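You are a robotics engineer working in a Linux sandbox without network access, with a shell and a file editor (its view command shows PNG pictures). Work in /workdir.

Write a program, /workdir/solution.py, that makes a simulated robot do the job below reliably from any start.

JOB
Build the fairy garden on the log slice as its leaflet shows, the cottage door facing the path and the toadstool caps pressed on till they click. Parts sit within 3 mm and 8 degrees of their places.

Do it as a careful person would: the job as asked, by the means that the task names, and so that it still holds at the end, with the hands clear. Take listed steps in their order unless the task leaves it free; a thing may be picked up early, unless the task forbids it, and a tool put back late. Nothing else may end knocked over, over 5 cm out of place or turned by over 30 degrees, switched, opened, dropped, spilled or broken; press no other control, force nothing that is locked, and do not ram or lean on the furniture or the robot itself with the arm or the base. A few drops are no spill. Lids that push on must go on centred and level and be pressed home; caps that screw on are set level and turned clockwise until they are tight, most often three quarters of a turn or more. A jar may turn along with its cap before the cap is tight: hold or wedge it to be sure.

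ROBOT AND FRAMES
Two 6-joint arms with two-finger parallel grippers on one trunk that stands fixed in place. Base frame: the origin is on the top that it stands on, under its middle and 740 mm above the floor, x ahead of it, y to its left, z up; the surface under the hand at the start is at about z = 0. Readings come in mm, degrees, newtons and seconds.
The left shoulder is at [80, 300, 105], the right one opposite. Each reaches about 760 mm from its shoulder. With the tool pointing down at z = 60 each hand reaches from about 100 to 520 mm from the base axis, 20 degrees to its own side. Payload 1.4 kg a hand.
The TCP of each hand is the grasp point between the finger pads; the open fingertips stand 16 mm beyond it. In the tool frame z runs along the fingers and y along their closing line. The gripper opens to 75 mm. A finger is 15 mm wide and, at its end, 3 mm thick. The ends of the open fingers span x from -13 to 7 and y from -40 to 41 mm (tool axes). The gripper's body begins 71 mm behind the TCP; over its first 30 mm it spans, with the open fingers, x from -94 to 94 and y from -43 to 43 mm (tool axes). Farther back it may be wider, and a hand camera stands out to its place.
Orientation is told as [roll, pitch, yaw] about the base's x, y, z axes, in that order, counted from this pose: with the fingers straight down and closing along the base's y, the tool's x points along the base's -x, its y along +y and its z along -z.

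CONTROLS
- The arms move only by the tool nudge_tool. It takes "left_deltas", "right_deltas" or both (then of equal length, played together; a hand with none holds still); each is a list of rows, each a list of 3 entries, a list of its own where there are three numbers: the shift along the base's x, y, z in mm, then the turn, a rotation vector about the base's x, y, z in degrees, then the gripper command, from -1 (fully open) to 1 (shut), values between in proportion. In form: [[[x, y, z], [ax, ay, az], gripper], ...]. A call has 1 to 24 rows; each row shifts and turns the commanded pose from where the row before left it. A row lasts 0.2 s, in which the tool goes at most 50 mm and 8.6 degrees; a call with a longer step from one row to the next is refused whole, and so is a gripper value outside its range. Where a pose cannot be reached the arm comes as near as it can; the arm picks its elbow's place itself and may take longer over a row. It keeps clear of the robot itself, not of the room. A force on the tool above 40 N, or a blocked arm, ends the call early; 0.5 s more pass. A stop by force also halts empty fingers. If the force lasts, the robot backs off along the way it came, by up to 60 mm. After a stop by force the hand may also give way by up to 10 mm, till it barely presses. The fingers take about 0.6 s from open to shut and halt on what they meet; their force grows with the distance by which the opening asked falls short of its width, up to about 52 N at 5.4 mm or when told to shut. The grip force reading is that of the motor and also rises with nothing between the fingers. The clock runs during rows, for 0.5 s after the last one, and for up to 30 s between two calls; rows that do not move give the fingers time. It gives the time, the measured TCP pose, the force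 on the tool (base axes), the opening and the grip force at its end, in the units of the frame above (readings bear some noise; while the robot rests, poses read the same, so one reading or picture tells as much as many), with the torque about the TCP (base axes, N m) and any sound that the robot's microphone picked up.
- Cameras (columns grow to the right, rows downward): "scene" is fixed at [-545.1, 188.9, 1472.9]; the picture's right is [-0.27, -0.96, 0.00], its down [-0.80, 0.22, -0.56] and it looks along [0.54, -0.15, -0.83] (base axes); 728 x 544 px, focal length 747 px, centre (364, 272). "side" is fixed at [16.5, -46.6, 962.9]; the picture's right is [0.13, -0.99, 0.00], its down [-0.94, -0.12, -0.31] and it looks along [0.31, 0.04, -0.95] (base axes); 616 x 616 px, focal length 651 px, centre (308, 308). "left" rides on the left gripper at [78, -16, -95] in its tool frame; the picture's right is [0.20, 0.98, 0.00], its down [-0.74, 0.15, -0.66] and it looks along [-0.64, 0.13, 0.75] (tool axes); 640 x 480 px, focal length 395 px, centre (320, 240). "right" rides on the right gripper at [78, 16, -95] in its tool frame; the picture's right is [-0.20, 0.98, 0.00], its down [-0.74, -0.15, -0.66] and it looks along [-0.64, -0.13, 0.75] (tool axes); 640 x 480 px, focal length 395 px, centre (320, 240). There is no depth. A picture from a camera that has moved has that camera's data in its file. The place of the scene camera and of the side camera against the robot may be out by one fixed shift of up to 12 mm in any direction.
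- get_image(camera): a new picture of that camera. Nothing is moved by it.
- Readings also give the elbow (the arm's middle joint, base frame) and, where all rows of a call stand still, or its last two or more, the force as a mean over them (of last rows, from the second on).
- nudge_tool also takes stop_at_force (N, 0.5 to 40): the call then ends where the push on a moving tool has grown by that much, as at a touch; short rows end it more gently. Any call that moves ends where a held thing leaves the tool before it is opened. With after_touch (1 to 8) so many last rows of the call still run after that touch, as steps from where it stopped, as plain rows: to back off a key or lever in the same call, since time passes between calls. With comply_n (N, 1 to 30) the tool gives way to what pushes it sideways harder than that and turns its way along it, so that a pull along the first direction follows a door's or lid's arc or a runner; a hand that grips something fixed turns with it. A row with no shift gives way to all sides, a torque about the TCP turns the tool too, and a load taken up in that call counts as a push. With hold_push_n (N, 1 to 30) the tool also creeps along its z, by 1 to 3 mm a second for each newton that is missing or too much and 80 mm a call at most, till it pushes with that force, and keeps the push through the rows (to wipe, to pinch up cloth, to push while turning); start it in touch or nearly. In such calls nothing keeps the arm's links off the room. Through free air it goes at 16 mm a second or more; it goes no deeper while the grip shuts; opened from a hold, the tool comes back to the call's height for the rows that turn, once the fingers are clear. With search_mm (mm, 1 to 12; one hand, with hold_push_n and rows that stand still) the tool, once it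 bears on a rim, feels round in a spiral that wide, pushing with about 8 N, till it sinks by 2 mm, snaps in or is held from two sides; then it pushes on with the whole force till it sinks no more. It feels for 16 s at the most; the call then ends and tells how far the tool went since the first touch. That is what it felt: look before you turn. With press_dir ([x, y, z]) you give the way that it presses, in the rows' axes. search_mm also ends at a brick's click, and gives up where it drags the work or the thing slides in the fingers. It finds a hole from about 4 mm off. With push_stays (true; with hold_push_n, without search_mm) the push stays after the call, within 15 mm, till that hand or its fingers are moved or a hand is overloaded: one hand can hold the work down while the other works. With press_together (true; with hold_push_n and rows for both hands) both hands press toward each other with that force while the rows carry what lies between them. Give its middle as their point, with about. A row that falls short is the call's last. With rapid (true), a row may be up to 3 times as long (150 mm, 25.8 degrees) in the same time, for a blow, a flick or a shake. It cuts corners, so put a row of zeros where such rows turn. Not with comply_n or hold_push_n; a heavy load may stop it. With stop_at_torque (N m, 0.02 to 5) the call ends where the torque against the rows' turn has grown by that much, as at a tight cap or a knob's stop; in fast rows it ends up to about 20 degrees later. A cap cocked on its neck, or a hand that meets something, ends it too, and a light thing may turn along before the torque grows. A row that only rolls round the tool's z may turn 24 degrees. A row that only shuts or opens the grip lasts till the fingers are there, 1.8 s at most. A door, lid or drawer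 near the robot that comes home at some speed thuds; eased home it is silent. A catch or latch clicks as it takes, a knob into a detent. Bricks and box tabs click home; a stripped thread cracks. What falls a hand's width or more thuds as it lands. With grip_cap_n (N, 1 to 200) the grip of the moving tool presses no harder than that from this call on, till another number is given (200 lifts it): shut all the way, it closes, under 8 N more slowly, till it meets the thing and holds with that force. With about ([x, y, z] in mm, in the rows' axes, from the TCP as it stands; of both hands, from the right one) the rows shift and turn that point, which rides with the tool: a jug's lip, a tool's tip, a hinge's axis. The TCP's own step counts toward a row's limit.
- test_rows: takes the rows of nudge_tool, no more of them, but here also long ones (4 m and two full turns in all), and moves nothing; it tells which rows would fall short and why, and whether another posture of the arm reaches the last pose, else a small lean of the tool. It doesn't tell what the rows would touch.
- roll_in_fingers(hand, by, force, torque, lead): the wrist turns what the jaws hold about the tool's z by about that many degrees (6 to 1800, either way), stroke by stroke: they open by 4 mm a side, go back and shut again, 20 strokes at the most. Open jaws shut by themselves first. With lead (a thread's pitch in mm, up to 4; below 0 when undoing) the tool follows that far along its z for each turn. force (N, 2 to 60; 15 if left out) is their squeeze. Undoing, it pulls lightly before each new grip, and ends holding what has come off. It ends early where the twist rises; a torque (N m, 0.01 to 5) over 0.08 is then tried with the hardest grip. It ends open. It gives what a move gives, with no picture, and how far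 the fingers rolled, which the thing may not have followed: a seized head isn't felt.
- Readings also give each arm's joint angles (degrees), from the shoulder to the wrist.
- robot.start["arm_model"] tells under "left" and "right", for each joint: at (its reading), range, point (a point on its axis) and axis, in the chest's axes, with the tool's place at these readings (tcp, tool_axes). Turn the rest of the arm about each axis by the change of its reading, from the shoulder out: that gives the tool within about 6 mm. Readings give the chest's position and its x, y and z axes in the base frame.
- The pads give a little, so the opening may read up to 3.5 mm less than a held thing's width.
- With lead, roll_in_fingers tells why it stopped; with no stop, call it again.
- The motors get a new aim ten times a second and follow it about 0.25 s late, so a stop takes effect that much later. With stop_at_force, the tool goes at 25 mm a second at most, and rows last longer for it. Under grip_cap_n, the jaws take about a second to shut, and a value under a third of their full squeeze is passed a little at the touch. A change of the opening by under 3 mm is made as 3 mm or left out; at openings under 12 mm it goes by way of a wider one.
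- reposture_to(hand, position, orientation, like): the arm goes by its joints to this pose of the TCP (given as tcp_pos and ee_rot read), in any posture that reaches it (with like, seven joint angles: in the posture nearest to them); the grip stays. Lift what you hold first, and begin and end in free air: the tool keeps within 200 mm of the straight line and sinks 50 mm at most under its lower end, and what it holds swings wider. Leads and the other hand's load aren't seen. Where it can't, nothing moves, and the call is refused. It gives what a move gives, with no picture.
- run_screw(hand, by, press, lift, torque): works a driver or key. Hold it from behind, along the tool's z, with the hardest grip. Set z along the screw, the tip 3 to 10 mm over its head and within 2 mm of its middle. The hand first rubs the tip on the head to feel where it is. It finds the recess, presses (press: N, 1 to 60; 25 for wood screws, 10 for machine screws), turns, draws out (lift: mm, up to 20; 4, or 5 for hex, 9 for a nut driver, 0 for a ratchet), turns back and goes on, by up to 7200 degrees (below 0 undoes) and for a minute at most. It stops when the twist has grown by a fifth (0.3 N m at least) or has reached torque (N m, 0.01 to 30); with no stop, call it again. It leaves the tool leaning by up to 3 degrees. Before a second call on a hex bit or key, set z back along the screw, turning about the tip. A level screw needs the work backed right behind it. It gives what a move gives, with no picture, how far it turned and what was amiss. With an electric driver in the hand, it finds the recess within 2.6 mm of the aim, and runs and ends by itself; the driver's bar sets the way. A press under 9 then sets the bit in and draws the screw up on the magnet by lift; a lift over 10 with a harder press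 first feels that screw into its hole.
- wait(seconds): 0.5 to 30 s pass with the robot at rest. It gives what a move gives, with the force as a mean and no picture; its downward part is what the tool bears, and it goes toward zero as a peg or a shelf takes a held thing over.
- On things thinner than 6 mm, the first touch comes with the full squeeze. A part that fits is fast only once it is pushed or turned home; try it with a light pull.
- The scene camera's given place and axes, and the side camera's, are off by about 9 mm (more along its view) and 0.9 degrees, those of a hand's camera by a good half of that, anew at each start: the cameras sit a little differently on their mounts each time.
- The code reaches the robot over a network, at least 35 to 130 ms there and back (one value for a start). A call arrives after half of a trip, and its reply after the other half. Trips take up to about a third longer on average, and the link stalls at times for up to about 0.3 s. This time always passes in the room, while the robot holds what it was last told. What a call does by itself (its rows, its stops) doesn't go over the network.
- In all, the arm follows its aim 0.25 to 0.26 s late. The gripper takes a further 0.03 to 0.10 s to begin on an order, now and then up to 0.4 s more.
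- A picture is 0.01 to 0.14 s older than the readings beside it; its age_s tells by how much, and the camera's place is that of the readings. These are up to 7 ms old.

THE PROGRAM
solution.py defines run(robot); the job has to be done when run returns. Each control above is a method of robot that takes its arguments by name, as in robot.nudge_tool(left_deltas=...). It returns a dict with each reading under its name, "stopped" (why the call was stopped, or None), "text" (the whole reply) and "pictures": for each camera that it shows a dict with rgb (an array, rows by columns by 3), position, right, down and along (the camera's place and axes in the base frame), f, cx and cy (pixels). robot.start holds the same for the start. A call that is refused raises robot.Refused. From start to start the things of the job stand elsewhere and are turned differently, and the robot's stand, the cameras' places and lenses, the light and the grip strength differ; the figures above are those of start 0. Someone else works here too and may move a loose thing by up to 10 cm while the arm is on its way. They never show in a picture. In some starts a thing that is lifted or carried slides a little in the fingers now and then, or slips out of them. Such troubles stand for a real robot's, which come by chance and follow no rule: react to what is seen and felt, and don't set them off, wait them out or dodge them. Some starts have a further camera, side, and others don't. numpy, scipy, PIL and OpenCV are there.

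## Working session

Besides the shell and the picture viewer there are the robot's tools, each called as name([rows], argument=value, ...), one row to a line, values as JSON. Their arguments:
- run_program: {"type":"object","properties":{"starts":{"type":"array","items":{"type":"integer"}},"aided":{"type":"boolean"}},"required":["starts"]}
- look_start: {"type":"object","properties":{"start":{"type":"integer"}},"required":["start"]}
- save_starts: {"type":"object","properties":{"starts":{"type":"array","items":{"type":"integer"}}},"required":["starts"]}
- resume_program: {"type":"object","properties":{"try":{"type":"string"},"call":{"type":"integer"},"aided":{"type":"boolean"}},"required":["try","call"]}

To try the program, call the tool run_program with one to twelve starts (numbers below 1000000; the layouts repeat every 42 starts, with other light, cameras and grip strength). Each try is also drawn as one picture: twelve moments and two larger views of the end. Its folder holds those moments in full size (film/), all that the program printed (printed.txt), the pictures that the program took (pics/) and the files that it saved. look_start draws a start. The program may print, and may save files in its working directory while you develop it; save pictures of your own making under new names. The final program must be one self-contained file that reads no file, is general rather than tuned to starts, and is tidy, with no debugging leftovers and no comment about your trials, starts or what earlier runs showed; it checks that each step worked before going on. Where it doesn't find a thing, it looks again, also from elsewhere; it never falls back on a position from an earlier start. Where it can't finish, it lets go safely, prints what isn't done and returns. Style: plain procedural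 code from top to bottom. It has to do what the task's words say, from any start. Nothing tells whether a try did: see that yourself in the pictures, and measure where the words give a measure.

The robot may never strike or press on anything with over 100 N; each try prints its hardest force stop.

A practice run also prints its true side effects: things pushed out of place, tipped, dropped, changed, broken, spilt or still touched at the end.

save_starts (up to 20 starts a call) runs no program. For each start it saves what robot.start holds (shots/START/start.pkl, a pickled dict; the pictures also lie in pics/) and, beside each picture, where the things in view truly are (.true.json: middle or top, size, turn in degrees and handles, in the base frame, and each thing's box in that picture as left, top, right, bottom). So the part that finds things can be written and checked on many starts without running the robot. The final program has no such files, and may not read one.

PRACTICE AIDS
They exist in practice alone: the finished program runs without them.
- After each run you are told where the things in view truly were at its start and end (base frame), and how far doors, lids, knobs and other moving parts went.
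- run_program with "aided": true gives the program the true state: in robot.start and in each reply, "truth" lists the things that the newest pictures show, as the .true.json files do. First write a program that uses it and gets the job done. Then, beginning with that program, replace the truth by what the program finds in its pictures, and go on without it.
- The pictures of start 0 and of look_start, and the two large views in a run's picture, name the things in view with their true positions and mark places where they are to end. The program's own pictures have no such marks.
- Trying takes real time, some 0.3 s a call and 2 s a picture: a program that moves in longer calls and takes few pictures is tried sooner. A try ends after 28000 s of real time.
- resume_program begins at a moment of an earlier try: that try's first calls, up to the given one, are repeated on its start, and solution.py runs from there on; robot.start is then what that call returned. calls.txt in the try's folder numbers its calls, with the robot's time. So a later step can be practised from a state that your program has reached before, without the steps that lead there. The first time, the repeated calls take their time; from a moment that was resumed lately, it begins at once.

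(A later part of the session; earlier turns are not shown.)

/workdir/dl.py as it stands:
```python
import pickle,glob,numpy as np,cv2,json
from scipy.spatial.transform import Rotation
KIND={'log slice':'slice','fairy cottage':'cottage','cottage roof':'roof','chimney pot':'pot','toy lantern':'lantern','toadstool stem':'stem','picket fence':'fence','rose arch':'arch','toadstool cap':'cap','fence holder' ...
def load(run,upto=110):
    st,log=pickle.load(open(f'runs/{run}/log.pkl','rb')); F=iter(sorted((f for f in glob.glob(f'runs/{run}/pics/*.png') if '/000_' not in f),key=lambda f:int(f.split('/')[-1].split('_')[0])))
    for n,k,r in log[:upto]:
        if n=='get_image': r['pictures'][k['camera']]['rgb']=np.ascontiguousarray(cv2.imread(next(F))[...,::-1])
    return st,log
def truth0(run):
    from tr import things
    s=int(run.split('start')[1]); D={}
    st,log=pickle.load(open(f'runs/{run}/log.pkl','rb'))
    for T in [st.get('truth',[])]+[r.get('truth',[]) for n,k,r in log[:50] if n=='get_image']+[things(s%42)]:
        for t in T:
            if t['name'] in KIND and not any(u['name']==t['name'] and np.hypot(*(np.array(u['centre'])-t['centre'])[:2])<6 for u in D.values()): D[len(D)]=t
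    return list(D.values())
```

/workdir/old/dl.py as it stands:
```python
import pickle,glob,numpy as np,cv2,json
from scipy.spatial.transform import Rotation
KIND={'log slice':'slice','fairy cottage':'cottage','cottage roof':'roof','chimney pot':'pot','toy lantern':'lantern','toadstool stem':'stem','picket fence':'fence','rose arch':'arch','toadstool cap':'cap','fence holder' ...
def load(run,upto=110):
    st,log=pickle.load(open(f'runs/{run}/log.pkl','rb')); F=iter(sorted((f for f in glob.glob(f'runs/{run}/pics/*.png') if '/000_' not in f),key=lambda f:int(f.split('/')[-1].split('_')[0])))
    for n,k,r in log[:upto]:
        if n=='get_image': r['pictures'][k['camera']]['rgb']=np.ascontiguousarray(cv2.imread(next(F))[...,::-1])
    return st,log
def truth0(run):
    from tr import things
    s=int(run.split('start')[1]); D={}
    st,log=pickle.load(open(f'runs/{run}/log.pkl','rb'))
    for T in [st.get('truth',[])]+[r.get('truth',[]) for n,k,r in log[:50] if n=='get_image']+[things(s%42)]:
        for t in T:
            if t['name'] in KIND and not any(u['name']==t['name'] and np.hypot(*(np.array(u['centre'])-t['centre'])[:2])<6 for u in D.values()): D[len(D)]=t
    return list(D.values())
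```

```bash
cd /workdir && cat src/p5.py
```

```text
# ---------------------------------------------------------------- views, and what they tell of the arms

GOOD_FIT = 0.25


def joints_now(job, hand):
    turn = Rotation.from_euler("xyz", job["reply"][hand + "_ee_rot"], degrees=True).as_rotvec(degrees=True)
    return solve_joints(hand, frame(turn, job["reply"][hand + "_tcp_pos"]) @ DOWN)


def opening_now(job, hand):
    return job["reply"][hand + "_grip_width"]


def tool_now(job, hand):
    return true_tool(hand, joints_now(job, hand), job["errors"][hand])


def view_of(rgb, focal):
    smooth = cv2.GaussianBlur(rgb, (0, 0), 0.6)
    centre = (np.array(rgb.shape[1::-1]) - 1) / 2
    return {"smooth": smooth, "bins": colour_bins(smooth), "focal": focal, "centre": centre}


def take_in(job, reply):
    """Keeps the robot's newest reply, counts the clicks that it has heard, and notices if the load is gone."""
    load = job["load"]
    before = tool_now(job, load["hand"])[:3, 3] if load else None
    job["reply"] = reply
    job["clicks"] += "snap" in reply["text"]
    if "heard" in reply["text"]: say("heard", reply["text"].split("heard")[1][:60])
    if load and opening_now(job, load["hand"]) < 1.5:
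        here = tool_now(job, load["hand"])[:3, 3]
        job["load"], job["focus"] = None, (here + unit(before - here) * min(length(before - here), 80)) * (1, 1, 0)
        raise Setback(f"the {load['kind']} slipped out of the fingers")


def take_view(job, hand):
    """A new picture from a hand's camera, once the arm has stopped swinging, with the camera's pose."""
    for _ in range(5):
        joints = joints_now(job, hand)
        take_in(job, job["robot"].wait(seconds=0.5))
        if abs(joints_now(job, hand) - joints).max() < 0.2:
            break
    picture = job["robot"].get_image(camera=hand)["pictures"][hand]
    joints = joints_now(job, hand)
    view = {**view_of(picture["rgb"], picture["f"]), "hand": hand, "joints": joints,
            "camera": true_camera(hand, joints, job["errors"][hand]), "opening": opening_now(job, hand),
            "other joints": joints_now(job, OTHER[hand])}
    job["views"].append(view)
    return view


def hide_robot(job, view):
    """Marks the pixels that show the robot or what it holds, and the picture's border, as hidden."""
    hand, other = view["hand"], OTHER[view["hand"]]
    mask = np.ones(view["bins"].shape, np.uint8)
    mask[3:round(0.85 * len(mask)), 3:-3] = 0
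    tool = inverse(true_mount(hand, job["errors"][hand]))
    paint(view, mask, [corners for _, corners in finger_pieces(view["opening"], 62)], tool)
    if job["load"] and job["load"]["hand"] == hand:
        paint(view, mask, SHAPES[job["load"]["kind"]]["pieces"], tool @ job["load"]["pose"])
    for centres, radii in (arm_balls(hand, view["joints"], job["errors"][hand], np.zeros((0, 4))),
                           arm_balls(other, view["other joints"], job["errors"][other], hand_balls(other, 75)),
                           (MAST_BALLS[:, :3], MAST_BALLS[:, 3])):
        for centre, radius in zip(carry(inverse(view["camera"]), centres), radii):
            if centre[2] > 2 * radius:
                pixel = project(view, centre).astype(int).tolist()
                cv2.circle(mask, pixel, int(radius * view["focal"] / centre[2]), 1, -1)
    view["bins"][mask > 0] = HIDDEN
    return view


def look(job, hand):
    return hide_robot(job, take_view(job, hand))


def find_mount(job, hand):
    """Finds how the camera sits on its hand, from the open fingers in the mean of its pictures."""
    views = [view for view in job["views"] if view["hand"] == hand]
    view = view_of(np.uint8(np.mean([view["smooth"] for view in views], 0)), views[0]["focal"])
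    view["bins"][round(0.8 * len(view["bins"])):] = HIDDEN
    pieces = finger_pieces(np.mean([view["opening"] for view in views]), 42)
    shape = solid([placed(piece, inverse(CAMERA_MOUNT[hand])) for piece in pieces])
    starts = [match_colours(view, shape, shifted(depth * Z), [], 20)[2] for depth in range(-15, 16, 5)]
    covariance = np.diag([0.3, 0.3, 0.3, 6, 6, 6]) ** 2
    fits = [fit_edges(view, shape, np.eye(4), [], np.eye(4), covariance, start, 8) for start in starts]
    fit = max(fits, key=lambda fit: fit["edges"])
    say("mount", hand, twist(inverse(fit["pose"])), fit["edges"], fit["count"])
    if fit["edges"] < 0.3:
        raise Setback("the " + hand + " fingers weren't found in their camera's pictures")
    job["errors"][hand][MOUNT] = job["usual errors"][hand][MOUNT] = twist(inverse(fit["pose"]))


def sighting_slopes(job, view, thing, pivot):
    """How a thing's pose in a view, about the pivot, depends on the arms' errors and the landmarks' places."""
    hand, errors = view["hand"], job["errors"][view["hand"]]
    if "slopes" not in view:
        cameras = np.array([true_camera(hand, view["joints"], errors + change) for change in 0.01 * np.eye(24)])
        view["slopes"] = twist(inverse(true_camera(hand, view["joints"], errors)) @ cameras).T / 0.01
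    slopes = np.zeros((6, 48 + 3 * len(job["landmarks"])))
    slopes[:, 24 * HANDS.index(hand):][:, :24] = -adjoint(inverse(pivot)) @ view["slopes"]
    slopes[2:5, 48 + 3 * thing["number"]:][:, :3] = np.eye(3)
    return slopes


def sighting_noise(pivot):
    """What the model of the arm leaves unexplained in a single view, in degrees and mm."""
    return np.repeat([0.2, 0.5 + 0.0015 * length(pivot[:3, 3])], 3)


def add_sighting(job, view, thing, fit):
    noise = sighting_noise(fit["pivot"])
    strengths, ways = np.linalg.eigh(fit["information"] * np.outer(noise, noise))
    strengths = np.maximum(strengths, 1e-6)
    weights = np.sqrt(strengths / (1 + strengths))
    root = weights[:, None] * ways.T / noise
    job["sightings"].append({
        "hand": view["hand"], "joints": view["joints"], "thing": thing, "root": root,
        "before": inverse(fit["pivot"]), "after": inverse(fit["pose"]) @ fit["pivot"],
        "offset": weights / strengths * (ways.T @ (fit["pull"] * noise)),
        "slopes": root @ sighting_slopes(job, view, thing, fit["pivot"])})
    adjust(job)


def misfits_of(job):
    """How far each sighting is from what the arms' errors and the landmarks' places imply, in units of its noise."""
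    misfits = np.zeros((len(job["sightings"]), 6))
    for hand in HANDS:
        rows = [row for row, sighting in enumerate(job["sightings"]) if sighting["hand"] == hand]
        if rows:
            joints, before, after, roots, offsets = (np.array([job["sightings"][row][key] for row in rows])
                                                     for key in ("joints", "before", "after", "root", "offset"))
            poses = np.array([job["sightings"][row]["thing"]["pose"] for row in rows])
            changes = twist(before @ inverse(true_camera(hand, joints, job["errors"][hand])) @ poses @ after)
            misfits[rows] = (roots @ changes[..., None])[..., 0] - offsets
    return misfits


def adjust(job):
    """Brings the arms' errors and the landmarks' places into line with all sightings."""
    count = len(job["landmarks"])
    stiffness = np.concatenate([ERROR_SPREAD] * 2 + [thing["doubt"] for thing in job["landmarks"]]) ** -2.0
    slopes = np.zeros((6 * len(job["sightings"]), len(stiffness)))
    for row, sighting in enumerate(job["sightings"]):
        slopes[6 * row:6 * row + 6, :sighting["slopes"].shape[1]] = sighting["slopes"]
    for _ in range(4):
        misfits = misfits_of(job)
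        weighted = slopes.T * np.repeat(1 / (1 + (misfits ** 2).sum(1) / 12), 6)
        job["covariance"] = np.linalg.inv(weighted @ slopes + np.diag(stiffness))
        strayed = np.append([job["errors"][hand] - job["usual errors"][hand] for hand in HANDS], np.zeros(3 * count))
        step = -job["covariance"] @ (weighted @ misfits.ravel() + stiffness * strayed)
        for hand, change in zip(HANDS, step[:48].reshape(2, -1)):
            job["errors"][hand] += change
        turns, shifts = np.split(step[48:].reshape(-1, 3), [1], 1)
        middles = np.reshape([middle_of(thing) for thing in job["landmarks"]], (-1, 3))
        for thing, move in zip(job["landmarks"], frame(turns * Z, middles + shifts @ [X, Y]) @ shifted(-middles)):
            thing["pose"] = move @ thing["pose"]
        if abs(slopes @ step).max(initial=0) < 1:
            break
    for hand in HANDS:
        views = [view for view in job["views"] if view["hand"] == hand]
        joints = np.reshape([view["joints"] for view in views], (-1, 6))
        for view, camera in zip(views, true_camera(hand, joints, job["errors"][hand])):
            view["camera"] = camera


# ---------------------------------------------------------------- things

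def middle_of(thing):
    return carry(thing["pose"], [SHAPES[thing["kind"]]["middle"]])[0]


def things_of(job, kind):
    return [thing for thing in job["things"] if thing["kind"] == kind]


def place_on(thing, x, y, z, turn):
    return thing["pose"] @ frame(turn * Z, (x, y, z))


def add_thing(job, kind, pose, doubt):
    """Enters a thing at rest, doubt mm from this pose. It remains a landmark also after it has left its place."""
    thing = {"kind": kind, "pose": pose, "number": len(job["landmarks"]), "doubt": (5, doubt, doubt)}
    job["landmarks"].append(thing)
    job["things"].append(thing)
    adjust(job)
    return thing


def forget(job, thing):
    job["things"] = [other for other in job["things"] if other is not thing]


def scene_for(job, view, thing):
    """The other things that lie near the line of sight to this one, in the camera's frame."""
    shape, back, scene = SHAPES[thing["kind"]], inverse(view["camera"]), []
    way = unit(middle_of(thing) - view["camera"][:3, 3])
    for other in job["things"]:
        aside = length(np.cross(way, middle_of(other) - view["camera"][:3, 3]))
        if other is not thing and aside < shape["radius"] + SHAPES[other["kind"]]["radius"]:
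            scene.append((SHAPES[other["kind"]], back @ other["pose"]))
    return scene


def view_worth(view, kind, pose):
    """How well a view would show such a thing: the share of it that is in the picture, and less from afar."""
    points = carry(inverse(view["camera"]) @ pose, SHAPES[kind]["skin"][::10])
    if points[:, 2].min() < 30:
        return 0
    return np.mean(bins_at(view, project(view, points)) != HIDDEN) ** 2 * 300 / points[:, 2].mean()


def best_views(job, kind, pose, count):
    worth = np.array([view_worth(view, kind, pose) for view in job["views"]])
    return [job["views"][index] for index in np.argsort(-worth)[:count] if worth[index] > 0.12]


def measure(view, kind, pose, others, pivot, covariance):
    """Fits a kind's shape near its expected pose. The fit's quality is high where edges and colours both agree."""
    shape = SHAPES[kind]
    spreads = np.sqrt(np.diag(covariance))
    start = match_colours(view, shape, pose, others, 2 + 3 * spreads[3:].max())[2]
    slack = (1 + np.radians(spreads[:3].max()) * shape["radius"]) * view["focal"] / pivot[2, 3]
    fit = fit_edges(view, shape, pose, others, pivot, covariance, start, np.clip(1.5 * slack, 3, 9))
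    agreement, share = colours_agree(view, shape, fit["pose"], others)
    return {**fit, "share": share, "quality": fit["edges"] * agreement}


def sight(job, view, thing):
    """Measures a thing at rest in a view, as far around its expected pose as that is in doubt."""
    back = inverse(view["camera"])
    pivot = back @ shifted(middle_of(thing))
    slopes = sighting_slopes(job, view, thing, pivot)
    covariance = slopes @ job["covariance"] @ slopes.T + np.diag(2 * sighting_noise(pivot)) ** 2
    return measure(view, thing["kind"], back @ thing["pose"], scene_for(job, view, thing), pivot, covariance)


def borne_out(fit):
    """Whether a fit shows a known thing to be there still. In deep shade its edges alone have to do."""
    return fit["count"] >= 10 and (fit["quality"] > GOOD_FIT or fit["edges"] > 0.55 and fit["quality"] > 0.08)


def mean_quality(fits):
    return sum(fit["quality"] * fit["share"] for fit in fits) / (sum(fit["share"] for fit in fits) + 0.15)


# ---------------------------------------------------------------- finding things

CELL = 5
MAP_X, MAP_Y = np.arange(-250, 900, CELL), np.arange(-850, 851, CELL)
CELLS = grid(MAP_X, MAP_Y, [0])


def bins_of(view, points):
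    """The colour bins that a view has for points in the base frame."""
    return bins_at(view, project(view, carry(inverse(view["camera"]), points)))


def covered_by(view, things):
    mask = np.zeros(view["bins"].shape, np.uint8)
    for thing in things:
        paint(view, mask, SHAPES[thing["kind"]]["pieces"], inverse(view["camera"]) @ thing["pose"])
    return mask


def ground_levels(job):
    """For each cell of the map, the height that a loose thing would rest on."""
    levels = np.zeros(len(CELLS))
    for thing in job["things"]:
        if thing["kind"] in TOPS:
            outline = SHAPES[thing["kind"]]["faces"][0]
            local = carry(inverse(thing["pose"]), CELLS + Z)
            levels[(local @ outline[:, :3].T + outline[:, 3] < 0).all(1)] = TOPS[thing["kind"]]
    return levels


def likely_spots(job, kind, count):
    """The places where the kind's colour stands out most in a patch of its size, apart from known things."""
    shape, colour = SHAPES[kind], COLOUR_NAMES.index(KINDS[kind][0])
    ground = CELLS + np.outer(ground_levels(job), Z)
    known = [thing for thing in job["things"] if kind in TOPS or thing["kind"] not in TOPS]
    bins = np.array([bins_of({**view, "bins": np.where(covered_by(view, known), HIDDEN, view["bins"])},
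                             ground + min(shape["middle"][2] + 5, 36) * Z) for view in job["views"]])
    seen = bins != HIDDEN
    share = np.float32((LIKENESS[bins, colour] + seen).sum(0) / (2 * seen.sum(0) + 1)).reshape(len(MAP_X), -1)
    size = np.sqrt(np.ptp(shape["corners"][:, :2], axis=0).prod()) / 3 / CELL
    blobs = cv2.GaussianBlur(share, (0, 0), size) - cv2.GaussianBlur(share, (0, 0), 2.5 * size)
    peaks = np.flatnonzero((blobs >= cv2.dilate(blobs, np.ones((2 * int(size) + 5,) * 2))) & (blobs > 0.04))
    return ground[peaks[np.argsort(-blobs.ravel()[peaks])][:count]]


def rest_poses(kind, spot, step):
    """The ways in which such a thing may rest with its middle over a spot on a level surface."""
    shape, (_, period, rests) = SHAPES[kind], KINDS[kind]
    poses = []
    for rest in rests:
        turns = np.arange(0, period if rest in (UPRIGHT, UPSIDE_DOWN) else 360, step)
        foot = (*carry(frame(rest), [shape["middle"]])[0, :2], carry(frame(rest), shape["corners"])[:, 2].min())
        poses.extend(shifted(spot) @ turned(Z, turns) @ frame(rest, np.negative(foot)))
    return poses


def level_to(view, matched, pose):
    """The pose moved level so that the camera sees it where it was matched."""
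    eye, target = view["camera"][:3, 3], (view["camera"] @ matched)[:3, 3]
    return shifted(eye + (target - eye) * (pose[2, 3] - eye[2]) / (target[2] - eye[2]) - pose[:3, 3]) @ pose


def upright_bonus(pose):
    return 0.06 * (pose[2, 2] > 0.99)


def rank_poses(job, kind, poses, reach):
    """The best score and the poses that the colours bear out best: all are tried in one view, a few in others too."""
    totals, shares = np.zeros(len(poses)), np.full(len(poses), 0.1)
    chosen, poses = range(len(poses)), list(poses)
    for number, view in enumerate(best_views(job, kind, poses[0], 4)):
        others = scene_for(job, view, {"kind": kind, "pose": poses[0]})
        for index in chosen:
            pose = inverse(view["camera"]) @ poses[index]
            score, share, matched = match_colours(view, SHAPES[kind], pose, others, reach)
            totals[index] += score
            shares[index] += share
            if number == 0:
                poses[index] = level_to(view, matched, poses[index])
        chosen = sorted(chosen, key=lambda index: -totals[index] / shares[index] - upright_bonus(poses[index]))[:12]
    return totals[chosen[0]] / shares[chosen[0]], [poses[index] for index in chosen]


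def choose_pose(job, kind, poses):
    """Lets the edges decide between the first few poses that differ clearly.

    A holder is also tried all along its length, since what stands in it can look like its end."""
    if kind in TOPS:
        poses = rank_poses(job, kind, poses[0] @ shifted(np.outer(range(-48, 49, 8), X)), 8)[1][:1] + poses
    distinct = []
    for pose in poses:
        if all(length(twist(inverse(other) @ pose)[:3]) > 40 for other in distinct):
            distinct.append(pose)
    if len(distinct) == 1 or kind == "slice":
        return distinct[0]
    views, marks = best_views(job, kind, poses[0], 3), []
    for pose in distinct[:5]:
        thing, covariance = {"kind": kind, "pose": pose}, np.diag([0.3, 0.3, 6, 3, 3, 0.7]) ** 2
        marks.append(upright_bonus(pose) + mean_quality([
            measure(view, kind, inverse(view["camera"]) @ pose, scene_for(job, view, thing),
                    inverse(view["camera"]) @ shifted(middle_of(thing)), covariance) for view in views]))
    say("choose", np.array(marks), [twist(p)[:3].round().tolist() for p in distinct[:5]])
    return distinct[np.argmax(marks)]


def confirm(job, kind, pose, doubt):
    """Enters a thing about doubt mm from this pose if its shape fits in the views that show it, two at the least.

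    Gives how well it fits."""
    known = {key: list(job[key]) for key in ("landmarks", "things", "sightings")}
    thing, fits = add_thing(job, kind, pose, doubt), []
    for view in best_views(job, kind, pose, 8):
        fits.append(sight(job, view, thing))
        if fits[-1]["quality"] > GOOD_FIT and fits[-1]["share"] > 0.35:
            add_sighting(job, view, thing, fits[-1])
    say("confirm", kind, middle_of(thing), mean_quality(fits), np.array([f["quality"] for f in fits]))
    if mean_quality(fits) < GOOD_FIT - 0.02 or len(job["sightings"]) < len(known["sightings"]) + 2:
        job.update(known)
        adjust(job)
    return mean_quality(fits)


def vacant(job, kind, pose):
    """Whether such a thing could be here without running into the mast or a known thing."""
    middle = middle_of({"kind": kind, "pose": pose})
    inner = (middle + carry(pose, SHAPES[kind]["skin"][::10])) / 2
    for thing in job["things"]:
        faces = SHAPES[thing["kind"]]["faces"]
        heights = faces[..., :3] @ carry(inverse(thing["pose"]), inner).T + faces[..., 3:]
        if (heights < 0).all(1).any(0).mean() > 0.3 or length(middle - middle_of(thing)) < 10:
            return False
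    return length(middle[:2]) > 60


def lacking(job, kind):
    return COUNTS[kind] - len(things_of(job, kind)) - bool(job["load"] and job["load"]["kind"] == kind)


def identify(job, kind, groups, reach):
    """Tries groups of poses, one group to a place, and enters the things of the kind that turn out to be there.

    Gives the promise and the pose of each place that is worth a closer look."""
    ranked = sorted((rank_poses(job, kind, poses, reach) for poses in groups), key=lambda pair: -pair[0])
    say(kind, [(round(float(s), 2), *p[0][:2, 3].round().tolist()) for s, p in ranked])
    leads = []
    for score, poses in ranked:
        if score > 0.2 and lacking(job, kind) and vacant(job, kind, poses[0]):
            quality = confirm(job, kind, choose_pose(job, kind, poses), min(reach, 15)) if score > 0.35 else 0.1
            leads.append((score + 2 * quality, poses[0]))
    return leads


def search(job, kind):
    """Looks in the present views for the things of a kind that are lacking, first in the holes that take them.

    Gives the points where there are signs of one still, the most promising first."""
    leads = []
    if lacking(job, kind):
        sockets = [[place_on(thing, *socket)] for thing in job["things"]
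                   for socket in SOCKETS.get(thing["kind"], {}).get(kind, [])]
        leads += identify(job, kind, sockets, 5)
    if lacking(job, kind):
        spots = likely_spots(job, kind, lacking(job, kind) + 5)
        groups = [rest_poses(kind, spot, 6 if kind in TOPS else 15) for spot in spots]
        leads += identify(job, kind, groups, max(18, 0.42 * SHAPES[kind]["radius"]))
    return [middle_of({"kind": kind, "pose": pose}) for _, pose in sorted(leads, key=lambda lead: -lead[0])
            if lacking(job, kind) and vacant(job, kind, pose)]


def leaflet_heights(job, cells, standing):
    """How high the cells can be taken where the leaflet, the nearest broad thing, leans away from the slice."""
    _, labels, sizes, _ = cv2.connectedComponentsWithStats(np.uint8(standing))
    offsets = (cells - middle_of(things_of(job, "slice")[0]))[..., :2]
    broad = offsets[standing & (sizes[labels, cv2.CC_STAT_AREA] > 300)]
    nearest = length(broad).min(initial=1e3)
    depths = offsets @ unit(broad[length(broad) < nearest + 15].sum(0)) - nearest
    return np.where((length(offsets) < nearest + 150) & (depths > -10), 50 + depths / 0.3, np.inf)


def map_clutter(job):
    """Points on all else that stands about: columns as high as they hide the bare table from every view."""
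    cells = CELLS.reshape(len(MAP_X), -1, 3)[::2, ::2]
    views = []
    for view in job["views"]:
        bare = np.uint8(cv2.blur(LIKENESS[view["bins"], COLOUR_NAMES.index("table")], (5, 5)) > 0.3)
        bare |= cv2.dilate(covered_by(view, job["things"]), np.ones((9, 9))) & (view["bins"] != HIDDEN)
        bare = cv2.morphologyEx(bare, cv2.MORPH_OPEN, np.ones((7, 7)))
        views.append({**view, "bins": np.where(view["bins"] == HIDDEN, HIDDEN, bare)})
    bins = np.array([bins_of(view, cells) for view in views])
    job["bare cells"] = cells[cv2.erode(np.uint8((bins == 1).any(0)), np.ones((9, 9))) > 0]
    from_feet = np.min([length(cells - SHOULDER[hand] * (1, 1, 0)) for hand in HANDS], 0)
    standing, layers = (bins == 0).any(0) & (from_feet > 130) & (length(cells) > 80), []
    limits = np.where(cells[..., 0] < 0, 60, 270 + np.maximum(from_feet - 330, 0))
    limits = np.minimum(limits, leaflet_heights(job, cells, standing))
    for height in range(5, 500, 10):
        standing &= height < limits
        standing[standing] = np.all([bins_of(view, cells[standing] + height * Z) != 1 for view in views], 0)
        layers.append(standing.copy())
    layers = np.array(layers)
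    level, row, column = np.nonzero(layers & ~binary_erosion(layers, border_value=1))
    job["clutter"] = cells[row, column] + np.outer(5 + 10 * level, Z)
```

```bash
cd /workdir && cat t8.py; cat off2.py | head -80; cat ed.py; mkdir -p src_ctx9 && cp src/* src_ctx9/
```

```text
from off2 import *
job=pickle.load(open('runs/021_start35/job.pkl','rb')); job['shunned']={h:[] for h in HANDS}
job['things']=[t for t in job['things'] if not (t['kind']=='cap' and middle_of(t)[1]>400)]
t=[t for t in job['landmarks'] if t['kind']=='cap' and middle_of(t)[1]>400][0]; job['things'].append(t)
ob=obstacles_for(job,t); hand='left'; ih=hand_balls(hand,46)
names=['fA']*len(FINGER_BALLS)+['fB']*len(FINGER_BALLS)+['cam']*5+['hand']*16+['link']*30
print(middle_of(t),job['errors']['left'].round(1))
for hold in holds_for('cap',[t['pose']]):
    tools=turns_of('cap',t['pose'])@hold['hold']
    lean=np.degrees(np.arcsin(-tools[0,2,0]))
    if round(lean)%9: continue
    J=joints_for(hand,shifted(np.outer((0,14,HOVER),Z))[:,None]@tools,job['errors'][hand]); room=joint_room(J).min(0)
    out=[]
    for i in np.flatnonzero(room>2):
        g=gaps_to_things(job,hand,J[:,i],ih,ob)[2].min(0)[:-3]; o=gaps_to_robot(hand,J[:,i],ih)[...,:-3].min(0)
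        if o.min()>-8: out.append('%d/%d:%s%.0f,%s%.0f'%(J[0,i,4],J[0,i,5],names[g.argmin()],g.min(),names[o.argmin()],o.min()))
    print(round(lean),out)
cv2.imwrite('v/a.png',topmap(job)[...,::-1])
import time,sys,os,copy
os.environ['OPENBLAS_NUM_THREADS']='1'
for f in('p1','p1b','p2','p3','p4','p5','p6','p7','p8'):
    if os.path.exists(f'src/{f}.py'): exec(compile(open(f'src/{f}.py').read(),f'src/{f}.py','exec'))
cv2.setNumThreads(1)
np.set_printoptions(suppress=True,linewidth=200,precision=2)
from dl import *; from mont import mont
VERB=True
def say(*a):
    if VERB: print(*[np.round(x, 2).tolist() if isinstance(x, (np.ndarray, float, np.floating)) else x for x in a])
class One:
    def get_image(s,camera): return s.r
    def wait(s,seconds): return s.job['reply']
    def test_rows(s,**k): return {'text':'every row is in reach'}
def survey_job(run):
    st,log=load(run); R=One(); job=R.job=dict(robot=R,reply=st,errors={h:USUAL_ERRORS.copy() for h in HANDS},views=[],landmarks=[],things=[],sightings=[],load=None,shunned={h:[] for h in HANDS},clicks=0,focus=None,clutter=np.zeros((0,3)),random=np.random.default_rng(0)); job['usual errors']={h:USUAL_ERRORS.copy() for h in HANDS}
    for n,k,r in log:
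        if n=='get_image':
            R.r=r; take_view(job,k['camera'])
            if len(job['views'])==22: break
        elif 'left_tcp_pos' in r: job['reply']=r
    for h in HANDS: find_mount(job,h)
    adjust(job)
    for v in job['views']: hide_robot(job,v)
    return job
def compare(job,run):
    T=truth0(run); A=[];Bq=[];out=[]; used=set()
    for t in job['things']:
        c=[(length(np.array(u['centre'][:2])-middle_of(t)[:2]),i) for i,u in enumerate(T) if KIND[u['name']]==t['kind']]
        if c and min(c)[0]<30: used.add(min(c)[1]); A.append((t,T[min(c)[1]]))
        else: out.append('FALSE %s %s'%(t['kind'],middle_of(t).round()))
    out+=['MISS %s %s'%(u['name'],u['centre']) for i,u in enumerate(T) if i not in used]
    if len(A)>2:
        a=np.array([middle_of(t)[:2] for t,u in A])@[1,1j]; b=np.array([u['centre'][:2] for t,u in A])@[1,1j]; r=((b-b.mean())*np.conj(a-a.mean())).sum(); r/=abs(r); e=abs((a-a.mean())*r-(b-b.mean()))
        for (t,u),x in zip(A,e):
            tilt=angle_between(t['pose'][:3,2],Z); per=KINDS[t['kind']][1]; dy=(twist(t['pose'])[2]+np.degrees(np.angle(r))-u['yaw']+per/2)%per-per/2
            if abs(tilt-u['tilt'])>10 or (per>15 and abs(dy)>4) or x>4 or abs(middle_of(t)[2]-u['centre'][2])>5: out.append('OFF %s d%.1f tilt %d/%d dyaw %d z %d'%(t['kind'],x,tilt,u['tilt'],dy,middle_of(t)[2]))
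        out.insert(0,'gauge %.1f %.2f err %.1f/%.1f'%(abs(a.mean()-b.mean()),np.degrees(np.angle(r)),np.median(e),e.max()))
    return out
def draw(job,v,things=None):
    im=v['smooth'].copy(); im[v['bins']==HIDDEN]//=2
    for t in things or job['things']:
        if view_worth(v,t['kind'],t['pose'])>0:
            for u in visible_edges(v,SHAPES[t['kind']],inverse(v['camera'])@t['pose'],scene_for(job,v,t))[1]: im[int(round(u[1])),int(round(u[0]))]=(0,255,255)
    return im
def topmap(job):
    im=np.zeros((len(MAP_X)//2+1,len(MAP_Y)//2+1,3),np.uint8)
    ix=lambda P:(np.clip(((P[:,0]-MAP_X[0])/10+.5).astype(int),0,len(im)-1),np.clip(((P[:,1]-MAP_Y[0])/10+.5).astype(int),0,im.shape[1]-1))
    im[ix(job['bare cells'])]=(0,60,0)
    C=job['clutter']; C=C[np.argsort(C[:,2])]; im[ix(C)]=cv2.applyColorMap(np.uint8(np.clip(30+C[:,2]*.6,0,255))[:,None],cv2.COLORMAP_JET)[:,0,::-1]
    for t in job['things']: im[ix(carry(t['pose'],SHAPES[t['kind']]['skin']))]=255
    im[ix(np.array([SHOULDER['left'],SHOULDER['right'],(0,0,0)]))]=(255,0,255)
    return cv2.resize(im[::-1,::-1],None,fx=3,fy=3,interpolation=0)
if __name__=='__main__':
    VERB=len(sys.argv)==2
    for s in sys.argv[1:]:
        t0=time.time(); run='011_start'+s; job=survey_job(run)
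        search(job,COUNTS); t1=time.time(); map_clutter(job)
        print(s,'%.0fs %.1fs'%(t1-t0,time.time()-t1),len(job['sightings']),len(job['clutter']),np.percentile(length(misfits_of(job)),[50,90]).round(1),compare(job,run),flush=True)
        job['robot']=None; pickle.dump(job,open(f'v/job{s}.pkl','wb'))
def sub(f,a,b,n=1):
    s=open('src/'+f+'.py').read(); assert s.count(a)==n,(f,s.count(a),a[:60]); open('src/'+f+'.py','w').write(s.replace(a,b))
def func(f,name,new):
    import re
    s=open('src/'+f+'.py').read(); m=re.search(r'^def '+name+r'\(.*?\n(?=\n\n\S|\Z)',s,re.S|re.M); assert m,name
    open('src/'+f+'.py','w').write(s[:m.start()]+new.lstrip('\n')+s[m.end():])
```

```bash
cd /workdir && ls runs/021_start35 | head -30; ls shots | head -50 | tr '\n' ' '; ls shots/35/pics 2>/dev/null
```

```text
calls.txt
film
film.png
fits.pkl
job.pkl
log.pkl
pics
printed.txt
say.txt
solution.py
0 1 10 11 12 13 14 15 16 17 18 19 2 20 21 22 23 24 25 26 27 28 29 3 30 31 32 33 34 35 36 37 38 39 4 40 41 42 43 44 45 46 47 48 49 5 50 51 52 53 000_left.json
000_left.png
000_left.true.json
000_right.json
000_right.png
000_right.true.json
000_scene.json
000_scene.png
000_scene.true.json
000_side.json
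000_side.png
000_side.true.json
```

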